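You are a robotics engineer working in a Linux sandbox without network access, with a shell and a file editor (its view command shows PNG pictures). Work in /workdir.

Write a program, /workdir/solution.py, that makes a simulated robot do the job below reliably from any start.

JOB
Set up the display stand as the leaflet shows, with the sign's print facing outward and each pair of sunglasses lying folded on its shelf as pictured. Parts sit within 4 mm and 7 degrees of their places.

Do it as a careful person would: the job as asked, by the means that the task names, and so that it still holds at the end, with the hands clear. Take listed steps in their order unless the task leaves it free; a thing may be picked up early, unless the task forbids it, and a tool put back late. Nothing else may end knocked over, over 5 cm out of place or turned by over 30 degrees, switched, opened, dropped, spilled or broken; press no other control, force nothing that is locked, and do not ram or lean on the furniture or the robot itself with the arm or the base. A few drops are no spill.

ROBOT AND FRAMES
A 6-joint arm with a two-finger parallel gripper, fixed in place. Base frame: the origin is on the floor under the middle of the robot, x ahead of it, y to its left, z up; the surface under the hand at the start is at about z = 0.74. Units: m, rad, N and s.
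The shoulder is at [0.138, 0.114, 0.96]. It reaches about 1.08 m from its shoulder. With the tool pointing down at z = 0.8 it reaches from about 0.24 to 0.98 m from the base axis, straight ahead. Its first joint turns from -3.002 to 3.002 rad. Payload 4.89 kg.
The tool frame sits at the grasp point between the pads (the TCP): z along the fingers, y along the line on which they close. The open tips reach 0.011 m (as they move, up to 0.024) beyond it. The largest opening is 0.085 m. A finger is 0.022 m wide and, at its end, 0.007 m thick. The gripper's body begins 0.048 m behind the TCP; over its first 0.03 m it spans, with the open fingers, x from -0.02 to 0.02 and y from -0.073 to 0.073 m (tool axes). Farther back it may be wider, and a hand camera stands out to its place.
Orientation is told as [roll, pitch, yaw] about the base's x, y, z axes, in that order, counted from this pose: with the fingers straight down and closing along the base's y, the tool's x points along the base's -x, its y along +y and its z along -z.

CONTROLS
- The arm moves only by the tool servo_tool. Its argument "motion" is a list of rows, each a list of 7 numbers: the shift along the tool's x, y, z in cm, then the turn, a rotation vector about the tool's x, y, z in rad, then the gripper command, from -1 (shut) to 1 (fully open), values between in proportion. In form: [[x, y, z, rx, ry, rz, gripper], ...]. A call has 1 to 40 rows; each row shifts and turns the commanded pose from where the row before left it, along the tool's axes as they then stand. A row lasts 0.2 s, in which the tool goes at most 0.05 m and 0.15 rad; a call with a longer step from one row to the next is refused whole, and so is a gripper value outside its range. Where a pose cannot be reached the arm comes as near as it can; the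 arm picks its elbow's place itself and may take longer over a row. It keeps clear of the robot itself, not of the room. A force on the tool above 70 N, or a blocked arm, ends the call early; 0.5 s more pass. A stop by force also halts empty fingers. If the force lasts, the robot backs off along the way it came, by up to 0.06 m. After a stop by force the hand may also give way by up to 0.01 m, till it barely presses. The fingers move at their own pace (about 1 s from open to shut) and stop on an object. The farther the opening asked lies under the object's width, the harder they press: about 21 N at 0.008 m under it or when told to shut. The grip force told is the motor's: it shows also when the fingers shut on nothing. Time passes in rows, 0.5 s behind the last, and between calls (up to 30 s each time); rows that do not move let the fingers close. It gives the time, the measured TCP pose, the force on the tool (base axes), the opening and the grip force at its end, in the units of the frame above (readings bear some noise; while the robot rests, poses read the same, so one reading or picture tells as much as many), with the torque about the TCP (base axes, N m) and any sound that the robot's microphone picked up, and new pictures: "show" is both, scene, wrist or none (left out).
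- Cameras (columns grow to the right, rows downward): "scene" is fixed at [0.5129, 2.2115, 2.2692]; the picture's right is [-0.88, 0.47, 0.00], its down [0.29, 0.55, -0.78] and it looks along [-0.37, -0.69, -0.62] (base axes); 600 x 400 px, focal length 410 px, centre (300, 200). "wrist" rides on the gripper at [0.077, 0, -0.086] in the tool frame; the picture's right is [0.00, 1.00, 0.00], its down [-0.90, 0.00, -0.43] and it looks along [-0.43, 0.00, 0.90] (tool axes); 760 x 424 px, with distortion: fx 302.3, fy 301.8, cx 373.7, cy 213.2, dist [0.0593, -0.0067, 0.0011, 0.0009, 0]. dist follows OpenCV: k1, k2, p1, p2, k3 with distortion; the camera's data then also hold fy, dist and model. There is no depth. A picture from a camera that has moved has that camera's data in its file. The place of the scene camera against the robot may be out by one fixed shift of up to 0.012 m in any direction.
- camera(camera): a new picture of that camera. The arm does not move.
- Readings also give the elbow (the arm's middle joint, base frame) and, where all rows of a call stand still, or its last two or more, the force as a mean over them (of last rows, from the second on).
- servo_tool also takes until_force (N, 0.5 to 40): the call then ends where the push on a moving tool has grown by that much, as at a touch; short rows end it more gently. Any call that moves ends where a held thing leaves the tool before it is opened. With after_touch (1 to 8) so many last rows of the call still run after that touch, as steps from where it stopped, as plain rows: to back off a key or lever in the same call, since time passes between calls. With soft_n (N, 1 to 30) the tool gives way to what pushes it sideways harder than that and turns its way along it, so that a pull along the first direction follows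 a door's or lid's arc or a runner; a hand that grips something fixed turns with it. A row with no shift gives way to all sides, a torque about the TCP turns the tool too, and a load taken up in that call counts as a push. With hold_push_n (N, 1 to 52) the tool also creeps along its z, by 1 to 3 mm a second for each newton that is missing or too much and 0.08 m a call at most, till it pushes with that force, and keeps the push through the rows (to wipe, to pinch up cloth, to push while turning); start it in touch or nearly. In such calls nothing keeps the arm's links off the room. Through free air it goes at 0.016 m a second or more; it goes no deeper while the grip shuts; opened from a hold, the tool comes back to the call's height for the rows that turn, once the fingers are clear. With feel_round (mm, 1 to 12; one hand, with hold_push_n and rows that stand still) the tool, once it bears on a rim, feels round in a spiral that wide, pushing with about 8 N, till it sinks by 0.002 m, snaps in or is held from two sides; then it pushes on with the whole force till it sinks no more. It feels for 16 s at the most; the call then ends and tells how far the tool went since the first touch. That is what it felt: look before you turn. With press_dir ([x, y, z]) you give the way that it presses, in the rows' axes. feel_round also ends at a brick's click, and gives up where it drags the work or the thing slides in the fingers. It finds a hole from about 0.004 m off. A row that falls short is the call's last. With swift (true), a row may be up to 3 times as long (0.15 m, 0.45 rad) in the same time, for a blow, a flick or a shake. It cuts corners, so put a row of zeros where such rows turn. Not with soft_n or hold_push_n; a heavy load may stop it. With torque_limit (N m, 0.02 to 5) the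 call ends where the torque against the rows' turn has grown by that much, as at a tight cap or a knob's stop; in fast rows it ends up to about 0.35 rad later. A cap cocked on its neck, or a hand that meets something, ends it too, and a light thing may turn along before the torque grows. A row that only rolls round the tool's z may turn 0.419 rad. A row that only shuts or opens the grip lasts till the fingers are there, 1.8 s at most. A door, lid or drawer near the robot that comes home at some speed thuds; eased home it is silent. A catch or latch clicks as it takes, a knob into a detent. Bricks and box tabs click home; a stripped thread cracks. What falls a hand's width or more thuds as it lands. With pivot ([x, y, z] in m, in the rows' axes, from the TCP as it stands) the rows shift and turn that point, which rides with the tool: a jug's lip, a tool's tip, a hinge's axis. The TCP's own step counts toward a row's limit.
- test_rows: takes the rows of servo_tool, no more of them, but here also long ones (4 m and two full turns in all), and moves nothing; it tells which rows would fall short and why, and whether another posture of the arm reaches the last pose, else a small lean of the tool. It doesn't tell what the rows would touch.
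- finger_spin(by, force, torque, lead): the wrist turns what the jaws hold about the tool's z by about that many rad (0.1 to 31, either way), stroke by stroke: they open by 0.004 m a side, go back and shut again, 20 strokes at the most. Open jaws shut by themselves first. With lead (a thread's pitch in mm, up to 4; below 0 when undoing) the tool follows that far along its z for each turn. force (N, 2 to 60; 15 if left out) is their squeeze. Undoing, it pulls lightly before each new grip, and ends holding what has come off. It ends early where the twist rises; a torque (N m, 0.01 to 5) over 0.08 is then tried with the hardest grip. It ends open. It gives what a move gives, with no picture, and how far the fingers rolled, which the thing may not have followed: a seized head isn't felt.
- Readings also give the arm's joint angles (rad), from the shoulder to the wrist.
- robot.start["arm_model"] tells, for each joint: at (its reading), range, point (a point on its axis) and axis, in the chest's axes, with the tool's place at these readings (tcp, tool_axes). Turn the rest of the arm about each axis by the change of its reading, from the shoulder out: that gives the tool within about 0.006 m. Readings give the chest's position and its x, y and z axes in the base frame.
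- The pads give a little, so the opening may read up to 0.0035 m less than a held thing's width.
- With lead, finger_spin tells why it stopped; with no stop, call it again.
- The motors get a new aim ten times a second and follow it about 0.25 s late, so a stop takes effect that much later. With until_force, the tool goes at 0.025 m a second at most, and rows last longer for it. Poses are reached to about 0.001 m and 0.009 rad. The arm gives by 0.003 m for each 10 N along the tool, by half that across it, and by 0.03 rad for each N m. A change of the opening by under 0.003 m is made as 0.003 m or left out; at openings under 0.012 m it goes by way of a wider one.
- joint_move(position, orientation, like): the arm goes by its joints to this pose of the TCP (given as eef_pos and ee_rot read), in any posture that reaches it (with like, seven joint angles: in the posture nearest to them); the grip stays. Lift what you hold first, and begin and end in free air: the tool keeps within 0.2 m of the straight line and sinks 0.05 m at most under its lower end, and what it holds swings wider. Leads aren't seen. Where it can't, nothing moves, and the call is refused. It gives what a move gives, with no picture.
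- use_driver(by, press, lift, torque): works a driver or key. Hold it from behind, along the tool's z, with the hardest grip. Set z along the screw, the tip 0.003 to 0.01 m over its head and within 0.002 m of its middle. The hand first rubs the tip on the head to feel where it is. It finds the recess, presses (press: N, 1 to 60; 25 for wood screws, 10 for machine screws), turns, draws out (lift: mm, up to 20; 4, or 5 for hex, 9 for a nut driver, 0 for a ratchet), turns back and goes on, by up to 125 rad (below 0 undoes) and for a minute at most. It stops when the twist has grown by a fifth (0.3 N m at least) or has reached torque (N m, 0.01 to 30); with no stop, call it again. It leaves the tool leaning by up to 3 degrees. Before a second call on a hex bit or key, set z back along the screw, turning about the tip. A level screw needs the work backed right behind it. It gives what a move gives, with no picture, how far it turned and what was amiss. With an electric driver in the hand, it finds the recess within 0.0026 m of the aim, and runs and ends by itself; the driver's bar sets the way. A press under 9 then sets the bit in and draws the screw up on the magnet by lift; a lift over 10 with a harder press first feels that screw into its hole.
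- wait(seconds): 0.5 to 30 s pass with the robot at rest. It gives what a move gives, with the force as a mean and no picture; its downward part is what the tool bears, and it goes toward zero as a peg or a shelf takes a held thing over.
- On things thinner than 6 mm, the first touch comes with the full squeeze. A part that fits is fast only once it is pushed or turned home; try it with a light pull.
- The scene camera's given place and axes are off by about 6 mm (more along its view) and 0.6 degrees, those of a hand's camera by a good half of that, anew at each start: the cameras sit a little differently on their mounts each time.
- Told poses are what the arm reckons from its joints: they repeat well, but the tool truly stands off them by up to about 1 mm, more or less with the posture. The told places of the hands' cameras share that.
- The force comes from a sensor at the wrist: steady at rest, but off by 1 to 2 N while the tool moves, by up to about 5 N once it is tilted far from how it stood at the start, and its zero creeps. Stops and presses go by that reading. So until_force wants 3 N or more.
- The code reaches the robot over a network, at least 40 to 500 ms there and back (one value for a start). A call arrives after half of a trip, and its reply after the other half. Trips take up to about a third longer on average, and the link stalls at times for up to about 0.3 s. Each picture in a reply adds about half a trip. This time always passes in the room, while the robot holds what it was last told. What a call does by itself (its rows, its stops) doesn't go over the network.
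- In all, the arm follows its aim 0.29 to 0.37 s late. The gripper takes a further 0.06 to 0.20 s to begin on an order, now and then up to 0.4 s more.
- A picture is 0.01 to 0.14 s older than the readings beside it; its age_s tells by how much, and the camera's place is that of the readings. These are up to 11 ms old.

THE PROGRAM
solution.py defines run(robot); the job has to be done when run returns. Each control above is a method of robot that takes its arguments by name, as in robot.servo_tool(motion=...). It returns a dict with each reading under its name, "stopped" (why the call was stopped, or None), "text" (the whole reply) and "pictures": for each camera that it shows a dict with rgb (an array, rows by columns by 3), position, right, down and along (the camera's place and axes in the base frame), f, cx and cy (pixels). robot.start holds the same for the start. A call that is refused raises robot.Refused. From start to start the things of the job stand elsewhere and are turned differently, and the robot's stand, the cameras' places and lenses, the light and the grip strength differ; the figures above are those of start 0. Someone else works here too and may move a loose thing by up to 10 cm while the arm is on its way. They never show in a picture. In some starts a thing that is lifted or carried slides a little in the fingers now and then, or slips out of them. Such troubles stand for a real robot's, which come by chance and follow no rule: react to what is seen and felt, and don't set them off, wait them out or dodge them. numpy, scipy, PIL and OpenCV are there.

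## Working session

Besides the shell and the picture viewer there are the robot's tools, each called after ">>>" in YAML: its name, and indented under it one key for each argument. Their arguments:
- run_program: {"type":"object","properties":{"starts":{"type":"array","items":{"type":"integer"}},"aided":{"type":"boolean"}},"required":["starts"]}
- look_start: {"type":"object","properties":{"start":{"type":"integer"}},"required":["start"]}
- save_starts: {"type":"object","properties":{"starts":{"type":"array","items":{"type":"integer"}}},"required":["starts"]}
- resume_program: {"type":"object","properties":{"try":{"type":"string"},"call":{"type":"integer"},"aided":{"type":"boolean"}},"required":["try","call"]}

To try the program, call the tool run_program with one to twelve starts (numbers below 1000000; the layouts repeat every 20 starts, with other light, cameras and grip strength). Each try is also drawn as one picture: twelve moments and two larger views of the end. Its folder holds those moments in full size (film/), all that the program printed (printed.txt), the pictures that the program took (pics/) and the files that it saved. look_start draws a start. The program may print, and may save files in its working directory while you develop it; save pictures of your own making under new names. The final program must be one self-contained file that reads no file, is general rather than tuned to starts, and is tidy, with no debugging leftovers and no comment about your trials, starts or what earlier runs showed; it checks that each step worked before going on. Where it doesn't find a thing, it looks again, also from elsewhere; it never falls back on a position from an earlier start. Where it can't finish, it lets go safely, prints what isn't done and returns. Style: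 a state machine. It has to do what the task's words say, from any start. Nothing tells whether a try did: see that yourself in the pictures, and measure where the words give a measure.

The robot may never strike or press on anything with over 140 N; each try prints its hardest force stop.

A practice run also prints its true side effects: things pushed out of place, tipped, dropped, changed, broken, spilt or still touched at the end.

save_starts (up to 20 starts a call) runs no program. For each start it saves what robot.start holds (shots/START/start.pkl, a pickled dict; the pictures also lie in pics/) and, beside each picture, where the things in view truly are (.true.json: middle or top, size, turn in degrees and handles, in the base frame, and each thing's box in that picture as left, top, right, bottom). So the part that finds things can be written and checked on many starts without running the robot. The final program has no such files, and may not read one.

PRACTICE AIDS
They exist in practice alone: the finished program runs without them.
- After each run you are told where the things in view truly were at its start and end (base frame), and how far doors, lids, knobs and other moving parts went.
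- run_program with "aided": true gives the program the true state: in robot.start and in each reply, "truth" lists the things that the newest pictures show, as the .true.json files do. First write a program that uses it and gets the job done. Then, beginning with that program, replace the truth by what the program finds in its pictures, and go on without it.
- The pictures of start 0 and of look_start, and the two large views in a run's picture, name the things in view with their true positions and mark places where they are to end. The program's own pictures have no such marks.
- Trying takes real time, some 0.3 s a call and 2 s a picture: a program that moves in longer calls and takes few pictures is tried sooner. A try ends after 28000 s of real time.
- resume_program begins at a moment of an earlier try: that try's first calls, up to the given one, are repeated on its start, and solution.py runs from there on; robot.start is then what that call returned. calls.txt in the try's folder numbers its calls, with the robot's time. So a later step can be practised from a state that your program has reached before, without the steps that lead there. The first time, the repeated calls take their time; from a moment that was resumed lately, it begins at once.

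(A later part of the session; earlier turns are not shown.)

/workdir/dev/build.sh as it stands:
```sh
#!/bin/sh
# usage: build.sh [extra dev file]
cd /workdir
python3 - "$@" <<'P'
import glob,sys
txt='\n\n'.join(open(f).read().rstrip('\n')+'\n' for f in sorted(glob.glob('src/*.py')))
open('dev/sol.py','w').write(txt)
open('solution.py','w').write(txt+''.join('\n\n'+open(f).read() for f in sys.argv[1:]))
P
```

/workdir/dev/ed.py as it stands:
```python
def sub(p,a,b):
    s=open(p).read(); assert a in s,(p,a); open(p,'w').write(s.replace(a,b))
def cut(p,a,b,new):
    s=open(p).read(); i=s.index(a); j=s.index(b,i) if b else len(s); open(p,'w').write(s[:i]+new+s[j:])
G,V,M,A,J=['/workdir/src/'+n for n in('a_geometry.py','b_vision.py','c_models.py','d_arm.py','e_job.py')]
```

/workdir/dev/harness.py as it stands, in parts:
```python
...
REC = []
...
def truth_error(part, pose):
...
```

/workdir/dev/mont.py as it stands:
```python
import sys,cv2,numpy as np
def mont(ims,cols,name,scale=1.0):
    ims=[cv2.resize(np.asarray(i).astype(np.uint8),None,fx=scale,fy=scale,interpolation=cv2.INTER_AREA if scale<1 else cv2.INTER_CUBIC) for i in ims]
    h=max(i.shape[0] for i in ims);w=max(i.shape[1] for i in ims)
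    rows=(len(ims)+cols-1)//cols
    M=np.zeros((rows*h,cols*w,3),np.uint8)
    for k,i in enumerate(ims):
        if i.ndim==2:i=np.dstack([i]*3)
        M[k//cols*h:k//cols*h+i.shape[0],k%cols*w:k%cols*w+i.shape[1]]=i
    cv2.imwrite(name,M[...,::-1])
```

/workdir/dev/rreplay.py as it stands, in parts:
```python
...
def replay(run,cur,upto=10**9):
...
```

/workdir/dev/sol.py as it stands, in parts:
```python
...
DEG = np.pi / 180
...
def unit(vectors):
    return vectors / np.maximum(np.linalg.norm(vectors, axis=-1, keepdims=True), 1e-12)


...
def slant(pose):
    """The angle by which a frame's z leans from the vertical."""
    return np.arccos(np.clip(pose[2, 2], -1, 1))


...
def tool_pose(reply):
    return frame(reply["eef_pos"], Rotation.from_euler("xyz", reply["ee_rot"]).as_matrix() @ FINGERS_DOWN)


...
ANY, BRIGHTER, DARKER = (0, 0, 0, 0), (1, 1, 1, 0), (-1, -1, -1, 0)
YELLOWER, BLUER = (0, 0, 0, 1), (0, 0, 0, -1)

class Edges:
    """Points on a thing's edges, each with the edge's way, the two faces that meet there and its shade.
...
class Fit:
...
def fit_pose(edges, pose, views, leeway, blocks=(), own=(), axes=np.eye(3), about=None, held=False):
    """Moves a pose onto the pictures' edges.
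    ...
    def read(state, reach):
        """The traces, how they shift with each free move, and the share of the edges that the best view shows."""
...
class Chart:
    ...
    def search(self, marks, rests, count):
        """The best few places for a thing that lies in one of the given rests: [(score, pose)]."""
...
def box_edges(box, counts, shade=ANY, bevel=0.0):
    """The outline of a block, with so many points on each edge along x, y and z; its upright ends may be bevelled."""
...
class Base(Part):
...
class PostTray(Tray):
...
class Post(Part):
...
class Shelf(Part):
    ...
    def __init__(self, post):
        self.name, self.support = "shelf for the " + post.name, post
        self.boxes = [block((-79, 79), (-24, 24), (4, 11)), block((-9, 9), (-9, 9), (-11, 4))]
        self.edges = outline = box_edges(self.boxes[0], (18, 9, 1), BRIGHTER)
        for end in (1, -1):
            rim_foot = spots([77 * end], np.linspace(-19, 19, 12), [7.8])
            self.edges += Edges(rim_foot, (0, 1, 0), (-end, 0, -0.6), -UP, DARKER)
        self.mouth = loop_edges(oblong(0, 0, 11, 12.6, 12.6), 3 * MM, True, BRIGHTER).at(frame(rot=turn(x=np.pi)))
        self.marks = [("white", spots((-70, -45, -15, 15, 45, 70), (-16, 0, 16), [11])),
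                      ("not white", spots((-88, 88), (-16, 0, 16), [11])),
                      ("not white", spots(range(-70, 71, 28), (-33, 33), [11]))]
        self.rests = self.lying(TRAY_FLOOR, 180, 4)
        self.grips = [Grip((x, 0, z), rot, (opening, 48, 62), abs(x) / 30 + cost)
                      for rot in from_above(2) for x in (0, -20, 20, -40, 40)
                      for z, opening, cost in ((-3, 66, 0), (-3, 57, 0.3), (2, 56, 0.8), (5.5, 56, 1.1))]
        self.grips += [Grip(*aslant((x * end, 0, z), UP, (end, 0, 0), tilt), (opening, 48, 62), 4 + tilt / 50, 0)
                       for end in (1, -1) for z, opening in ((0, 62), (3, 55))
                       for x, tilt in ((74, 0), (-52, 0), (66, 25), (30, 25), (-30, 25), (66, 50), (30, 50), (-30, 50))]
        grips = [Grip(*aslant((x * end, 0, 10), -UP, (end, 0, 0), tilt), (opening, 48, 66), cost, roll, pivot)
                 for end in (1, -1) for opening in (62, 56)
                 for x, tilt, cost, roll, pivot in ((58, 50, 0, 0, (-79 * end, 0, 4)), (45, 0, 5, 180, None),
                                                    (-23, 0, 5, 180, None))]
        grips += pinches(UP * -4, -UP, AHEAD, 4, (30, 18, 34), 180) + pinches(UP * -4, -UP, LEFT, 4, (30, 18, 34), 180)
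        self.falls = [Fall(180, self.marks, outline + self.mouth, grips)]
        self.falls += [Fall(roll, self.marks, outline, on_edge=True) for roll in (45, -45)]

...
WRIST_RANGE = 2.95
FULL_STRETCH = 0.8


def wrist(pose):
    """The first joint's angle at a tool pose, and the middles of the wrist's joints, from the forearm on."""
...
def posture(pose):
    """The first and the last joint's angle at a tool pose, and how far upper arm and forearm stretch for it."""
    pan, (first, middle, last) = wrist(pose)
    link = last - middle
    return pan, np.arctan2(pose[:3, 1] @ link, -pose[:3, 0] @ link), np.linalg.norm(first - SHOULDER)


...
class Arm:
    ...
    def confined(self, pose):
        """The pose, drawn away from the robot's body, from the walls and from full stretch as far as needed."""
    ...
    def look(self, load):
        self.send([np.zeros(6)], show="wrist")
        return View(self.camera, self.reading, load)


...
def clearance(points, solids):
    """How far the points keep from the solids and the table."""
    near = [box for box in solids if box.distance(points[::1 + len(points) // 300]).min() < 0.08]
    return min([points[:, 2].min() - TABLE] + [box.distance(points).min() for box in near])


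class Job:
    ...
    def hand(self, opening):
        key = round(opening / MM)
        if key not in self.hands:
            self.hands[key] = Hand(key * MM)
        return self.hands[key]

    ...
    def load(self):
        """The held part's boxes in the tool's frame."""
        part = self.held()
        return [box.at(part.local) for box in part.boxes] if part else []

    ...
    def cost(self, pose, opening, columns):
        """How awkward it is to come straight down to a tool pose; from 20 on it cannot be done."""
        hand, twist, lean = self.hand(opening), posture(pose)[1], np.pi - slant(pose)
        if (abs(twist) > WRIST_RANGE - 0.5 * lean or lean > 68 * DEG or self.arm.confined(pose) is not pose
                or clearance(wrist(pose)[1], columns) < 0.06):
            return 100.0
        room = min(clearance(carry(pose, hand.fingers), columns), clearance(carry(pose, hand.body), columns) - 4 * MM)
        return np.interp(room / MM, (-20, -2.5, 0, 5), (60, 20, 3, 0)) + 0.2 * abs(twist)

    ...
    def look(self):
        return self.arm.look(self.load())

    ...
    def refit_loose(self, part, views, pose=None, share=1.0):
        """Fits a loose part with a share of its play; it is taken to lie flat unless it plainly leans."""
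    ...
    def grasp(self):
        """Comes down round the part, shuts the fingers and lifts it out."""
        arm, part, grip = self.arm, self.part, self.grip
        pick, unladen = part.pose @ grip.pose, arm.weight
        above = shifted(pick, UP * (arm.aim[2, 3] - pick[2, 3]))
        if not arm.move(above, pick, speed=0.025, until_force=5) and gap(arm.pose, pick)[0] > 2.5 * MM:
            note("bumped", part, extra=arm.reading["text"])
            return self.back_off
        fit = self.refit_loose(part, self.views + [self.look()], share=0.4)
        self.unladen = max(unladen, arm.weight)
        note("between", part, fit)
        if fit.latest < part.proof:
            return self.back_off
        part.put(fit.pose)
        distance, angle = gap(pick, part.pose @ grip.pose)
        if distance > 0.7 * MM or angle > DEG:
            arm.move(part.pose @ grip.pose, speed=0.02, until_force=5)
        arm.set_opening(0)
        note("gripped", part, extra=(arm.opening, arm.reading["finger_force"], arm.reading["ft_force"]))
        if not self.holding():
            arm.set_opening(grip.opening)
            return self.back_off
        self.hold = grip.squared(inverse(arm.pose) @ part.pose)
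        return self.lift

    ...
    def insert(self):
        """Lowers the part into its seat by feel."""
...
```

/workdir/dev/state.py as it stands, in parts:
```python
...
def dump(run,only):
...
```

```bash
cd /workdir; cat dev/rreplay.py; cat dev/replay.py; python3 - <<'P'
import pickle
s,R=pickle.load(open('/workdir/runs/035_start12/rec.pkl','rb'))
for i in (11,13,15): print(R[i][2]['text'][:900]); print()
P
```

```text
"""rreplay.py RUN call:tag.. - like replay.py, for resumed runs; CUR=1 uses the present solution.py"""
import sys,os,pickle,types,numpy as np,cv2
from replay import Fake,overlay
from mont import mont
def replay(run,cur,upto=10**9):
    S=types.ModuleType('S');exec(open('/workdir/solution.py' if cur else f'/workdir/runs/{run}/solution.py').read(),S.__dict__)
    start,REC=pickle.load(open(f'/workdir/runs/{run}/rec.pkl','rb'))[:2];np.set_printoptions(suppress=True);cap=[]
    fp,nt=S.fit_pose,S.note
    def fit_pose(edges,pose,views,leeway,blocks=(),own=(),**kw):
        f=fp(edges,pose,views,leeway,blocks,own,**kw);f.args=(edges,pose,list(views),leeway,list(blocks)+[b.at(f.pose) for b in own],kw);return f
    def note(tag,part,fit=None,*a,**kw):
        nt(tag,part,fit,*a,**kw)
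        if fit is not None and hasattr(fit,'args'): cap.append((len(S.REC),tag.strip(),part,fit))
    S.fit_pose,S.note=fit_pose,note
    job=S.Job(S.Tap(Fake(start,REC[:upto])))
    try: job.run()
    except StopIteration: pass
    S.fit_pose=fp
    return S,job,cap
if __name__=='__main__':
    want=[a.split(':') for a in sys.argv[2:]]
    S,job,cap=replay(sys.argv[1],os.environ.get('CUR'),max([int(w[0]) for w in want]) if want else 10**9)
    if not want: print('\n'.join(S.LOG))
    ims=[];sc=float(os.environ.get('SC',1.25))
    for n,tag in want:
        for c in cap:
            if c[0]==int(n) and c[1]==tag:
                e,p,views,l,b,kw=c[3].args
                im=overlay(S,e,c[3].pose,views[-1],b,sc);cv2.putText(im,f'{n} {tag} q{c[3].quality:.2f}',(5,20),0,.6,(255,0,0),2);ims.append(im)
    if ims: mont(ims,int(os.environ.get('COLS',2)),'/workdir/dev/a.png')
"""replay.py RUN [call:tag ...]  - replays the recorded replies through the run's own solution (or the current with CUR=1), draws fits"""
import sys,os,pickle,importlib.util,numpy as np,cv2
from mont import mont
class Fake:
    class Refused(Exception): pass
    def __init__(s,start,REC): s.start,s.REC,s.i=start,REC,0
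    def __getattr__(s,name):
        def call(**kw):
            if s.i>=len(s.REC): raise StopIteration
            n,k,r=s.REC[s.i]
            if n!=name or ('show' in k)!=('show' in kw): print('DIVERGED at',s.i+1);raise StopIteration
            s.i+=1;return r
        return call
def replay(run,cur=False,upto=10**9):
    path='/workdir/solution.py' if cur else f'/workdir/runs/{run}/solution.py'
    sp=importlib.util.spec_from_file_location('S',path);S=importlib.util.module_from_spec(sp);sp.loader.exec_module(S)
    start,REC=pickle.load(open(f'/workdir/runs/{run}/rec.pkl','rb'))[:2]
    np.set_printoptions(suppress=True)
    fits={};cap=[]
    fp,nt=S.fit_pose,S.note
    def fit_pose(edges,pose,views,leeway,blocks=(),own=(),**kw):
        f=fp(edges,pose,views,leeway,blocks,own,**kw);f.args=(edges,pose,list(views),leeway,list(blocks)+[b.at(f.pose) for b in own],kw);return f
    def note(tag,part,fit=None,*a,**kw):
        nt(tag,part,fit,*a,**kw)
        if fit is not None and hasattr(fit,'args'): cap.append((len(S.REC),tag.strip(),part,fit))
    S.fit_pose,S.note=fit_pose,note
    job=S.Job(S.Tap(Fake(start,REC[:upto])))
    try: job.run()
    except StopIteration: pass
    S.fit_pose=fp
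    return S,job,cap
def overlay(S,edges,pose,v,blocks,scale=2,img=None):
    if img is None: img=cv2.resize(v.img,None,fx=scale,fy=scale,interpolation=cv2.INTER_CUBIC).clip(0,255).astype(np.uint8)
    t=S.Trace(v,edges,pose,blocks,5)
    if t.count:
        for p,h in zip(t.pixels,t.hits()):
            cv2.circle(img,tuple(np.rint(((p+.5)*scale-.5)*8).astype(int).tolist()),12,(0,255,0) if h else (255,0,0),-1,cv2.LINE_AA,3)
    return img
if __name__=='__main__':
    want=[a.split(':') for a in sys.argv[2:]]
    S,job,cap=replay(sys.argv[1],os.environ.get('CUR'),max([int(w[0]) for w in want]) if want else 10**9)
    if not want: print('\n'.join(S.LOG))
    ims=[];sc=float(os.environ.get('SC',1.25))
    for n,tag in want:
        for c in cap:
            if c[0]==int(n) and c[1]==tag:
                e,p,views,l,b,kw=c[3].args
                im=overlay(S,e,c[3].pose,views[-1],b,sc)
                if os.environ.get("CROP"): x0,x1,y0,y1=(220,540,0,424) if os.environ["CROP"]=="1" else map(int,os.environ["CROP"].split(","));im=im[int(y0*sc):int(y1*sc),int(x0*sc):int(x1*sc)].copy()
                cv2.putText(im,f'{n} {tag} q{c[3].quality:.2f}',(5,20),0,.6,(255,0,0),2);ims.append(im)
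    if ims: mont(ims,int(os.environ.get('COLS',2)),'/workdir/dev/a.png')
t: 334.3
eef_pos: [0.3499, -0.2511, 0.9559]
ee_rot: [0.005, 0.874, 2.846]
ft_force: [-1.4, 5.7, 2.9]
torque: [-0.52, 0.22, -0.5]
grip_width: 0.0619
finger_force: 0.0
joint angles: [-1.684, -0.595, 0.0, 2.77, 2.395, 0.717, 1.855]
elbow: [0.094, 0.2362, 1.3121]
out of reach, approached as far as the arm can: row 18 (row 18: the arm would meet the robot's body; short by 0.008 m and 0.0 rad)
joints allow a turn about the tool's z of: [1.047, -4.887]
chest position: [0.0, 0.0002, 0.9602]
chest axes: [[1.0, 0.0, 0.0], [0.0, 1.0, 0.0], [0.0, 0.0, 1.0]]

t: 336.4
eef_pos: [0.3514, -0.2506, 0.9562]
ee_rot: [0.005, 0.874, 2.846]
ft_force: [-1.7, 6.1, 2.1]
torque: [-0.58, 0.11, -0.53]
grip_width: 0.0619
finger_force: 0.1
joint angles: [-1.676, -0.59, 0.0, 2.77, 2.41, 0.719, 1.868]
elbow: [0.0921, 0.234, 1.3129]
out of reach, approached as far as the arm can: row 1 (row 1: the arm would meet the robot's body; short by 0.005 m and 0.0 rad)
joints allow a turn about the tool's z of: [1.047, -4.887]
chest position: [0.0, 0.0002, 0.9602]
chest axes: [[1.0, 0.0, 0.0], [0.0, 1.0, 0.0], [0.0, 0.0, 1.0]]

t: 338.6
eef_pos: [0.3515, -0.2506, 0.9562]
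ee_rot: [0.005, 0.874, 2.846]
ft_force: [-1.8, 6.2, 2.1]
torque: [-0.59, 0.09, -0.54]
grip_width: 0.0619
finger_force: 0.0
joint angles: [-1.676, -0.59, 0.0, 2.77, 2.41, 0.719, 1.868]
elbow: [0.0921, 0.234, 1.3129]
out of reach, approached as far as the arm can: row 1 (row 1: the arm would meet the robot's body; short by 0.005 m and 0.0 rad)
joints allow a turn about the tool's z of: [1.047, -4.887]
chest position: [0.0, 0.0002, 0.9602]
chest axes: [[1.0, 0.0, 0.0], [0.0, 1.0, 0.0], [0.0, 0.0, 1.0]]
```

```bash
cd /workdir && cp runs/034_start22/solution.py /tmp/s.py; SC=1.3 python3 dev/rreplay.py 034_start22 13:near 15:near 17:between 96:between
```

```text
(no output)
```

View /workdir/dev/a.png

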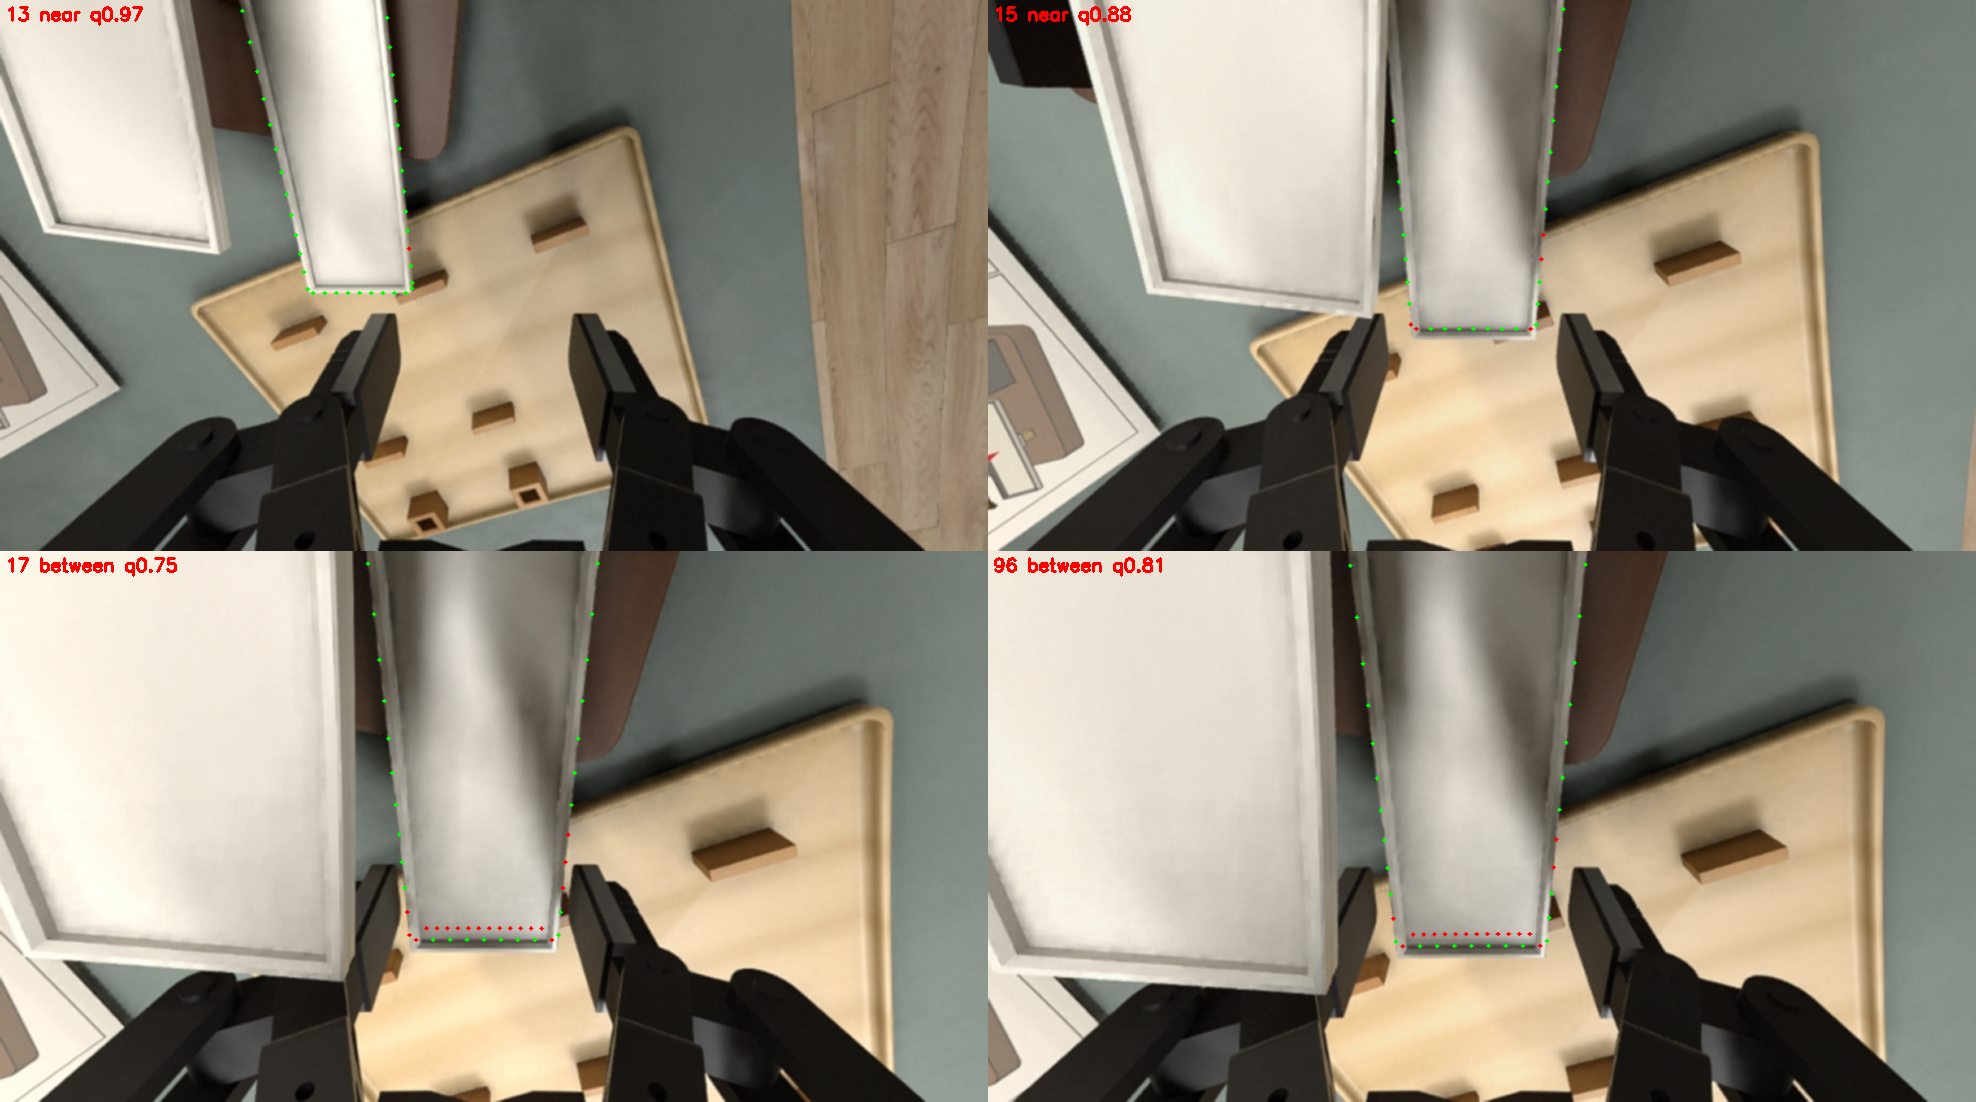

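```bash
cd /workdir && cat dev/t_bench.py; python3 - <<'P'
import pickle,glob,sys,numpy as np,re
sys.path.insert(0,'dev'); import sol as S
rows=[]
for f in sorted(glob.glob('runs/0[123]*/rec.pkl')):
    try: R=pickle.load(open(f,'rb'))[1]
    except Exception as e: continue
    best=9
    for i,(n,k,r) in enumerate(R):
        p=S.tool_pose(r); pan,tw,st=S.posture(p); w=S.wrist(p)[1]
        d=np.linalg.norm(w[:,:2],axis=1).min()
        if "robot's body" in r['text']: print(f[5:17],i+1,'BODY pan %.2f stretch %.3f d %.3f'%(pan,st,d),np.round(w,2).tolist(),r['joint angles'][3] if 'joint angles' in r else '')
        rows.append((st,d,pan,f[5:17],i+1,"robot's body" in r['text']))
    del R
rows.sort()
print([(round(a,3),round(b,3),round(c,2),d,e,f) for a,b,c,d,e,f in rows if not f][:25])
print(np.percentile([r[0] for r in rows],[0.1,1,5,50]))
P
```

```text
"""re-fits the recorded fits of aided runs with the current code; prints error statistics old vs new"""
from replay import *
import types,re,collections,time
N=types.ModuleType('N');exec(open('/workdir/dev/sol.py').read(),N.__dict__)
b=N.Base();sh=N.Shelf(N.Post(b,N.PostTray(),'short',50))
D=collections.defaultdict(list)
def err(s):
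    m=re.search(r'E\[([^\]]*)\] (\S+) t(\d+)',s)
    return None if not m or int(m[3])>30 else np.abs([float(x) for x in m[1].split()]).max()
for run in sys.argv[1:]:
    S,job,cap=replay(run,False,220);RR=job.arm.robot.robot.REC;t=time.time()
    for n,tag,part,fit in cap:
        kind=type(part).__name__
        if tag in('base?','wide') or 'Tray' in kind: continue
        e,p,views,l,bl,kw=fit.args;S.REC[:]=RR[:n]
        f=N.fit_pose(sh.edges if kind=='Shelf' and p[2,2]>.9 else e,p,views,l,bl,**kw)
        a,c,z=(S.truth_error(part,x) for x in(fit.pose,f.pose,p));ea,ec=err(a),err(c)
        if ea is None or err(z)>max(5,3*l[0]): continue
        D[kind,tag].append((ea,ec,fit.quality,f.quality))
        if ec>2.3 and f.quality>.5 or ec>ea+.8: print(run,n,tag,part.name[:9],'start %.1f old q%.2f'%(err(z),fit.quality),a,'| new q%.2f'%f.quality,c)
    del S,job,cap,RR
for k,v in sorted(D.items()):
    v=np.array(v);print(k,len(v),'err %.2f -> %.2f  max %.1f -> %.1f  q %.2f -> %.2f  qmin %.2f -> %.2f'%(*v[:,:2].mean(0),*v[:,:2].max(0),*v[:,2:].mean(0),*v[:,2:].min(0)))
018_start1/r 37 BODY pan -1.90 stretch 0.522 d 0.462 [[-0.09, -0.45, 1.17], [0.03, -0.5, 1.17], [0.0, -0.59, 1.17]] 1.758
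035_start12/ 12 BODY pan -1.68 stretch 0.154 d 0.098 [[0.05, -0.08, 1.09], [0.18, -0.1, 1.09], [0.17, -0.2, 1.11]] 2.77
035_start12/ 14 BODY pan -1.68 stretch 0.154 d 0.099 [[0.05, -0.08, 1.09], [0.18, -0.1, 1.09], [0.17, -0.2, 1.11]] 2.77
035_start12/ 16 BODY pan -1.67 stretch 0.154 d 0.099 [[0.05, -0.08, 1.09], [0.18, -0.1, 1.09], [0.17, -0.2, 1.11]] 2.77
[(np.float64(0.154), np.float64(0.099), np.float64(-1.67), '035_start12/', 15, False), (np.float64(0.155), np.float64(0.098), np.float64(-1.68), '035_start12/', 13, False), (np.float64(0.198), np.float64(0.098), np.float64(-1.68), '035_start12/', 17, False), (np.float64(0.198), np.float64(0.098), np.float64(-1.68), '035_start12/', 18, False), (np.float64(0.205), np.float64(0.248), np.float64(-0.12), '014_start3/r', 131, False), (np.float64(0.205), np.float64(0.248), np.float64(-0.12), '014_start3/r', 132, False), (np.float64(0.205), np.float64(0.248), np.float64(-0.14), '024_start23/', 123, False), (np.float64(0.206), np.float64(0.249), np.float64(-0.14), '024_start23/', 124, False), (np.float64(0.207), np.float64(0.25), np.float64(-0.11), '013_start3/r', 95, False), (np.float64(0.207), np.float64(0.251), np.float64(-0.11), '013_start3/r', 94, False), (np.float64(0.209), np.float64(0.197), np.float64(-1.05), '014_start3/r', 237, False), (np.float64(0.209), np.float64(0.197), np.float64(-1.05), '014_start3/r', 236, False), (np.float64(0.21), np.float64(0.198), np.float64(-1.05), '024_start23/', 235, False), (np.float64(0.21), np.float64(0.198), np.float64(-1.05), '024_start23/', 236, False), (np.float64(0.216), np.float64(0.249), np.float64(-0.12), '014_start3/r', 130, False), (np.float64(0.216), np.float64(0.249), np.float64(-0.14), '024_start23/', 122, False), (np.float64(0.218), np.float64(0.251), np.float64(-0.11),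 '013_start3/r', 93, False), (np.float64(0.22), np.float64(0.257), np.float64(-0.13), '014_start3/r', 127, False), (np.float64(0.22), np.float64(0.257), np.float64(-0.13), '014_start3/r', 128, False), (np.float64(0.222), np.float64(0.257), np.float64(-0.13), '014_start3/r', 129, False), (np.float64(0.226), np.float64(0.262), np.float64(-0.16), '024_start23/', 119, False), (np.float64(0.226), np.float64(0.263), np.float64(-0.16), '024_start23/', 120, False), (np.float64(0.228), np.float64(0.262), np.float64(-0.16), '024_start23/', 121, False), (np.float64(0.229), np.float64(0.262), np.float64(-0.9), '014_start3/r', 241, False), (np.float64(0.229), np.float64(0.263), np.float64(-0.9), '024_start23/', 240, False)]
[0.20939098 0.2808786  0.34275178 0.49865172]
```

```bash
cd /workdir && dev/build.sh dev/harness.py && cat > dev/t_shelf.py <<'P'
"""re-fits recorded upright-shelf fits with other outline shades"""
import sys,types,re,collections,numpy as np,pickle
from replay import replay
import rreplay
N=types.ModuleType('N');exec(open('/workdir/dev/sol.py').read(),N.__dict__)
b=N.Base();sh=N.Shelf(N.Post(b,N.PostTray(),'short',50))
SH=[(1,1,1,0),(0,0.5,1,0),(0.5,0.5,1,-1),(1,1,1,-2)]
def edges(s):
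    e=sh.edges;shades=np.where(e.outline[:,None],N.unit(np.array(s,float)),e.shades)
    return N.Edges(e.points,e.ways,e.faces,e.others,shades,e.outline)
def err(s):
    m=re.search(r'E\[([^\]]*)\] (\S+) t(\d+)',s)
    return None if not m or int(m[3])>30 else np.abs([float(x) for x in m[1].split()]).max()
run=sys.argv[1];out=[]
S,job,cap=(rreplay.replay(run,False) if run[:3] in('034','035') else replay(run,False,230));RR=job.arm.robot.robot.REC
for n,tag,part,fit in cap:
    if type(part).__name__!='Shelf' or tag=='wide': continue
    e,p,views,l,bl,kw=fit.args;S.REC[:]=RR[:n]
    if p[2,2]<.9 or err(S.truth_error(part,p)) is None or err(S.truth_error(part,p))>4.2: continue
    fs=[N.fit_pose(edges(s),p,views,l,bl,**kw) for s in SH]
    out.append((run,n,tag,[err(S.truth_error(part,f.pose)) for f in fs],[f.quality for f in fs],[f.latest for f in fs]))
pickle.dump(out,open(f'/tmp/sh_{run}.pkl','wb'))
P
for r in 034_start22 035_start12 026_start3{1..8} 024_start2{0..9}; do python3 dev/t_shelf.py $r 2>&1 | tail -1; done; python3 - <<'P'
import pickle,glob,numpy as np
A=[x for f in glob.glob('/tmp/sh_*.pkl') for x in pickle.load(open(f,'rb'))]
np.set_printoptions(precision=2,suppress=True)
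for tag in sorted({a[2] for a in A}):
    B=[a for a in A if a[2]==tag and None not in a[3]];E,Q,L=(np.array([a[i] for a in B]) for i in(3,4,5))
    print(tag,len(B),'err',E.mean(0),'max',E.max(0),'q',Q.mean(0),'qmin',Q.min(0),'lmin',L.min(0))
for a in A:
    if None not in a[3] and max(a[3])>2.6: print(a[:4],np.array(a[4]))
P
```

```text
Still running in the background as job /tmp/bash_jobs.1000/8ec5dfd7ce0c (pid 10587).
```

```bash
cat /tmp/bash_jobs.1000/8ec5dfd7ce0c/stdout /tmp/bash_jobs.1000/8ec5dfd7ce0c/stderr
```

```text
between 58 err [0.73 0.73 0.74 0.73] max [1.5 1.5 1.5 1.5] q [0.94 0.93 0.93 0.94] qmin [0.87 0.86 0.85 0.85] lmin [0.86 0.86 0.86 0.86]
final 33 err [0.99 0.99 1.   1.  ] max [2. 2. 2. 2.] q [0.92 0.92 0.93 0.93] qmin [0.75 0.81 0.83 0.81] lmin [0.67 0.67 0.65 0.7 ]
found 25 err [0.83 0.83 0.82 0.82] max [1.9 1.9 1.9 1.9] q [0.88 0.88 0.9  0.9 ] qmin [0.76 0.82 0.82 0.8 ] lmin [0. 0. 0. 0.]
held 112 err [0.86 0.84 0.85 0.85] max [2.5 1.9 1.9 1.9] q [0.95 0.95 0.96 0.96] qmin [0.74 0.72 0.74 0.74] lmin [0.74 0.72 0.74 0.74]
near 139 err [0.98 0.99 0.96 0.93] max [2.7 2.7 2.7 2.7] q [0.94 0.93 0.94 0.94] qmin [0.82 0.83 0.81 0.81] lmin [0.85 0.84 0.84 0.87]
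placed 55 err [0.74 0.74 0.75 0.76] max [1.5 1.5 1.5 1.6] q [0.99 1.   0.99 0.99] qmin [0.89 0.88 0.88 0.88] lmin [0.89 0.88 0.88 0.88]
('026_start31', 115, 'near', [np.float64(2.6), np.float64(2.7), np.float64(2.6), np.float64(2.6)]) [1. 1. 1. 1.]
('026_start31', 133, 'near', [np.float64(2.7), np.float64(2.7), np.float64(2.7), np.float64(2.7)]) [1. 1. 1. 1.]
```

```bash
cd /workdir && python3 - <<'P'
import pickle,numpy as np
for a in pickle.load(open('/tmp/sh_034_start22.pkl','rb')): print(a[1:3],np.array(a[3]),np.round(a[4],2),np.round(a[5],2))
P
ls /tmp/sh_*; cat dev/mont.py | head -20
```

```text
(13, 'near') [0.8 0.8 0.7 0.7] [0.97 0.94 0.94 0.97] [0.97 0.94 0.94 0.97]
(28, 'found') [0.4 0.3 0.3 0.4] [0.99 0.99 0.99 0.99] [0.98 0.98 0.98 0.98]
(31, 'near') [0.5 0.5 0.4 0.4] [0.97 0.97 0.97 0.97] [0.97 0.97 0.97 0.97]
(74, 'found') [0.3 0.3 0.3 0.3] [0.97 0.97 0.98 0.97] [0.95 0.95 0.96 0.95]
(77, 'near') [0.6 0.6 0.5 0.5] [0.97 0.94 0.97 0.94] [0.97 0.94 0.97 0.94]
(118, 'near') [0.8 0.8 0.8 0.7] [0.92 0.9  0.92 0.92] [0.92 0.9  0.92 0.92]
(120, 'near') [0.4 0.4 0.4 0.4] [0.95 0.95 0.95 0.96] [1. 1. 1. 1.]
(122, 'between') [0.3 0.3 0.3 0.3] [0.96 0.96 0.97 0.96] [1. 1. 1. 1.]
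(126, 'held') [0.5 0.5 0.5 0.5] [1. 1. 1. 1.] [1. 1. 1. 1.]
(133, 'placed') [0.6 0.6 0.5 0.5] [1. 1. 1. 1.] [1. 1. 1. 1.]
/tmp/sh_024_start20.pkl
/tmp/sh_024_start21.pkl
/tmp/sh_024_start22.pkl
/tmp/sh_024_start23.pkl
/tmp/sh_024_start24.pkl
/tmp/sh_024_start25.pkl
/tmp/sh_024_start26.pkl
/tmp/sh_024_start27.pkl
/tmp/sh_024_start28.pkl
/tmp/sh_024_start29.pkl
/tmp/sh_026_start31.pkl
/tmp/sh_026_start32.pkl
/tmp/sh_026_start33.pkl
/tmp/sh_026_start34.pkl
/tmp/sh_026_start35.pkl
/tmp/sh_026_start36.pkl
/tmp/sh_026_start37.pkl
/tmp/sh_026_start38.pkl
/tmp/sh_034_start22.pkl
/tmp/sh_035_start12.pkl
import sys,cv2,numpy as np
def mont(ims,cols,name,scale=1.0):
    ims=[cv2.resize(np.asarray(i).astype(np.uint8),None,fx=scale,fy=scale,interpolation=cv2.INTER_AREA if scale<1 else cv2.INTER_CUBIC) for i in ims]
    h=max(i.shape[0] for i in ims);w=max(i.shape[1] for i in ims)
    rows=(len(ims)+cols-1)//cols
    M=np.zeros((rows*h,cols*w,3),np.uint8)
    for k,i in enumerate(ims):
        if i.ndim==2:i=np.dstack([i]*3)
        M[k//cols*h:k//cols*h+i.shape[0],k%cols*w:k%cols*w+i.shape[1]]=i
    cv2.imwrite(name,M[...,::-1])
```

```bash
cd /workdir && cat > dev/t_shelf2.py <<'P'
exec(open('/workdir/dev/t_shelf.py').read().split("run=sys.argv")[0])
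S,job,cap=rreplay.replay('034_start22',False);RR=job.arm.robot.robot.REC
prev=None
for n,tag,part,fit in cap:
    if n in(15,33,79,17,35):
        e,p,views,l,bl,kw=fit.args;S.REC[:]=RR[:n]
        p=good
        fs=[N.fit_pose(edges(s),p,views,(4,4,3,5,3,8),bl,axes=p[:3,:3]) for s in SH]
        print(n,[err(S.truth_error(part,f.pose)) for f in fs],np.round([f.quality for f in fs],2),np.round([f.latest for f in fs],2))
    if n in(13,31,77): good=fit.pose
P
python3 dev/t_shelf2.py
```

```text
15 [np.float64(5.0), np.float64(0.5), np.float64(0.4), np.float64(0.5)] [0.88 0.82 0.83 0.82] [0.83 0.67 0.67 0.67]
17 [np.float64(0.4), np.float64(0.4), np.float64(0.4), np.float64(0.4)] [0.79 0.81 0.81 0.81] [0.73 0.78 0.78 0.78]
33 [np.float64(4.7), np.float64(4.7), np.float64(4.7), np.float64(0.3)] [0.89 0.86 0.88 0.83] [0.8  0.8  0.8  0.67]
35 [np.float64(0.3), np.float64(0.3), np.float64(0.3), np.float64(0.3)] [0.81 0.83 0.83 0.83] [0.73 0.78 0.78 0.78]
79 [np.float64(4.7), np.float64(4.7), np.float64(4.7), np.float64(4.7)] [0.89 0.89 0.89 0.89] [0.83 0.83 0.83 0.83]
```

```bash
cd /workdir && python3 - <<'P'
s=open('dev/t_shelf.py').read()
s=s.replace("SH=[(1,1,1,0),(0,0.5,1,0),(0.5,0.5,1,-1),(1,1,1,-2)]","SH=[.6,.4,.25]")
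s=s.replace("""N.unit(np.array(s,float)),e.shades)
    return N.Edges(e.points,e.ways,e.faces,""","""N.unit(np.array((1,1,1,-2),float)),e.shades)
    faces=np.where(e.outline[:,None],e.faces,np.sign(e.faces)*[1,0,s])
    return N.Edges(e.points,e.ways,faces,""")
open('dev/t_shelf.py','w').write(s)
P
python3 dev/t_shelf2.py; rm /tmp/sh_*; for r in 026_start3{1..8} 024_start2{0..3}; do python3 dev/t_shelf.py $r 2>&1 | tail -1; done; cat > dev/t_shelf3.py <<'P'
import pickle,glob,numpy as np
A=[x for f in glob.glob('/tmp/sh_*.pkl') for x in pickle.load(open(f,'rb'))]
np.set_printoptions(precision=2,suppress=True)
for tag in sorted({a[2] for a in A}):
    B=[a for a in A if a[2]==tag and None not in a[3]];E,Q,L=(np.array([a[i] for a in B]) for i in(3,4,5))
    print(tag,len(B),'err',E.mean(0),'max',E.max(0),'q',Q.mean(0),'qmin',Q.min(0),'lmin',L.min(0))
P
python3 dev/t_shelf3.py
```

```text
15 [np.float64(0.5), np.float64(0.7), np.float64(1.0)] [0.82 0.86 0.83] [0.67 0.76 0.71]
17 [np.float64(0.4), np.float64(0.6), np.float64(1.0)] [0.81 0.81 0.82] [0.78 0.76 0.73]
33 [np.float64(0.3), np.float64(0.4), np.float64(0.6)] [0.83 0.86 0.87] [0.67 0.76 0.76]
35 [np.float64(0.3), np.float64(0.4), np.float64(0.5)] [0.83 0.85 0.84] [0.78 0.78 0.78]
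79 [np.float64(4.7), np.float64(0.5), np.float64(0.9)] [0.89 0.86 0.89] [0.83 0.76 0.79]
between 37 err [0.74 0.74 0.74] max [1.5 1.5 1.5] q [0.93 0.93 0.93] qmin [0.85 0.85 0.85] lmin [0.86 0.86 0.86]
final 21 err [1.   1.   1.01] max [2. 2. 2.] q [0.92 0.92 0.92] qmin [0.84 0.84 0.84] lmin [0.7  0.62 0.62]
found 18 err [0.92 0.92 0.93] max [1.9 1.9 2. ] q [0.89 0.89 0.86] qmin [0.8  0.8  0.76] lmin [0. 0. 0.]
held 73 err [0.83 0.83 0.83] max [1.9 1.9 1.9] q [0.94 0.94 0.94] qmin [0.74 0.74 0.74] lmin [0.74 0.74 0.74]
near 93 err [0.92 0.92 0.92] max [2.7 2.7 2.7] q [0.94 0.94 0.94] qmin [0.81 0.81 0.81] lmin [0.87 0.87 0.87]
placed 35 err [0.77 0.77 0.77] max [1.6 1.6 1.6] q [0.99 0.99 0.99] qmin [0.88 0.88 0.88] lmin [0.88 0.88 0.88]
```

```bash
cd /workdir && python3 - <<'P'
import sys; sys.path.insert(0,'dev')
from ed import *
sub(V,"YELLOWER, BLUER = (0, 0, 0, 1), (0, 0, 0, -1)","YELLOWER, BLUER, WHITER = (0, 0, 0, 1), (0, 0, 0, -1), (1, 1, 1, -2)")
sub(M,"box_edges(self.boxes[0], (18, 9, 1), BRIGHTER)","box_edges(self.boxes[0], (18, 9, 1), WHITER)")
sub(M,"(-end, 0, -0.6)","(-end, 0, -0.4)")
sub(J,"""        hand, twist, lean = self.hand(opening), posture(pose)[1], np.pi - slant(pose)
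        if (abs(twist) > WRIST_RANGE - 0.5 * lean or lean > 68 * DEG or self.arm.confined(pose) is not pose
                or clearance(wrist(pose)[1], columns) < 0.06):
""","""        hand, twist, lean, joints = self.hand(opening), posture(pose)[1], np.pi - slant(pose), wrist(pose)[1]
        if (abs(twist) > WRIST_RANGE - 0.5 * lean or lean > 68 * DEG or self.arm.confined(pose) is not pose
                or np.linalg.norm(joints[:, :2], axis=1).min() < BODY_RADIUS or clearance(joints, columns) < 0.06):
""")
sub(A,"FULL_STRETCH = 0.8\n","FULL_STRETCH = 0.8\nBODY_RADIUS = 0.15\n")
sub(J,"""        fit = self.refit_loose(part, self.views + [self.look()], share=0.4)
        self.unladen""","""        self.views.append(self.look())
        fit = self.refit_loose(part, self.views, share=0.4)
        if fit.latest < part.proof:
            fit = self.refit_loose(part, self.views)
        self.unladen""")
P
cat > dev/cfg.py <<'P'
SEED = 2
CHANCE = dict(Post=0.35, Sign=0.6, Shelf=0.3, Glasses=0.3)
SHARE = (0.1, 0.9)
CAP = dict(seek=8, approach=10, survey=1)
P
dev/build.sh dev/harness.py dev/cfg.py dev/drop.py; cat dev/story.py dev/odd.py dev/ev.py
```

```text
"""story.py RUNGLOB.. - the recovery steps of runs, in short"""
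import sys,re,glob
for f in sorted(sum([glob.glob(f'/workdir/runs/{a}*/log.txt') for a in sys.argv[1:]],[])):
    print('==',f.split('/')[-2]);first=None
    for l in open(f):
        l=l.rstrip()
        if not l: continue
        n,tag=int(l.split()[0]),l[3:15].strip().split()[0]
        q=re.search(r' q([\d.]+)',l)
        if tag=='calibrated': first=n
        if first is None or n==first: continue
        if tag in('stand','touch','final','gripped','down','LOST','held','wide'):
            if not (q and float(q[1])<.6) and not (tag=='down' and float(re.search(r'\(np.float64\(([-\d.]+)',l)[1])>2.5): continue
        if tag in('near','between') and float(q[1])>.7: continue
        if tag=='plan' and 'None' in l and float(l.split()[-1])<3: continue
        if tag=='placed' and float(q[1])>.7: print(l[:24]); continue
        l=re.sub(r'np.float64|; the commanded pose is now the measured one| s\d\.\d\d','',l)
        print(re.sub(r' +',' ',l)[:170])
"""odd.py RUNGLOB.. - prints only the unusual log lines"""
import sys,re,glob
for f in sorted(sum([glob.glob(f'/workdir/runs/{a}*/log.txt') for a in sys.argv[1:]],[])):
    print('==',f.split('/')[-2]);seen=set()
    for l in open(f):
        l=l.rstrip()
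        if not l: continue
        tag=l[4:14].strip();odd=False
        q=re.search(r' q([\d.]+)',l);d=re.search(r' d\[([^\]]*)\] r\[([^\]]*)\]',l)
        if tag in('found','calibrated'):
            odd=float(q[1])<.75 
        elif q:
            odd=float(q[1])<.75
            if d:
                dd=[abs(float(x)) for x in d[1].split()];rr=[abs(float(x)) for x in d[2].split()]
                odd|=max(dd)>2.2 or max(rr)>(7 if tag=='near' else 2.5)
        elif tag=='down': odd=float(re.search(r'\(np.float64\(([-\d.]+)',l)[1])>2.5
        elif tag in('lined','gripped'): odd=False
        elif tag=='plan': odd=float(l.split()[-1])>3
        else: odd=True
        if odd: print(re.sub(r'np.float64|; the commanded pose is now the measured one','',l)[:190])
"""ev.py RUNGLOB - end errors from the recorded truth (aided runs)"""
import sys,glob,pickle,numpy as np
H={'short':(-56,-50,.794,'yellow',.820),'medium':(56,4,.829,'teal',.857),'tall':(-56,58,.864,'pink',.890)}
for f in sorted(sum([glob.glob(f'/workdir/runs/{a}*/rec.pkl') for a in sys.argv[1:]],[])):
    s,R=pickle.load(open(f,'rb'));T={};sh=[]
    for n,k,r in R[-14:]:
        for t in r.get('truth') or []:
            if 'shelf' in t['name'] and 'display' in t['name']: sh.append(t)
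            else: T[t['name']]=t
    if 'walnut display base' not in T: continue
    b=T['walnut display base'];a=np.radians(b['yaw']);Rm=np.array([[np.cos(a),np.sin(a)],[-np.sin(a),np.cos(a)]])
    loc=lambda t:Rm@(np.array(t['centre'])-b['centre'])[:2]*1000
    dy=lambda t,p=360:(t['yaw']-b['yaw']+p/2)%p-p/2
    out=f.split('/')[-2]
    for n,(x,y,z,c,zg) in H.items():
        g=T.get(c+' sunglasses')
        if g: e=loc(g)-(x,y-4.5);out+=' | %s %4.1f %4.1f z%+.0f a%+.0f t%d'%(c[0],*e,(g['centre'][2]-zg)*1000,dy(g),g['tilt'])
    g=T.get('black name sign')
    if g: out+=' | sign %.1f %.1f z%+.0f a%+.0f'%(*(loc(g)-(66,-62)),(g['centre'][2]-.779)*1000,dy(g))
    print(out)
```

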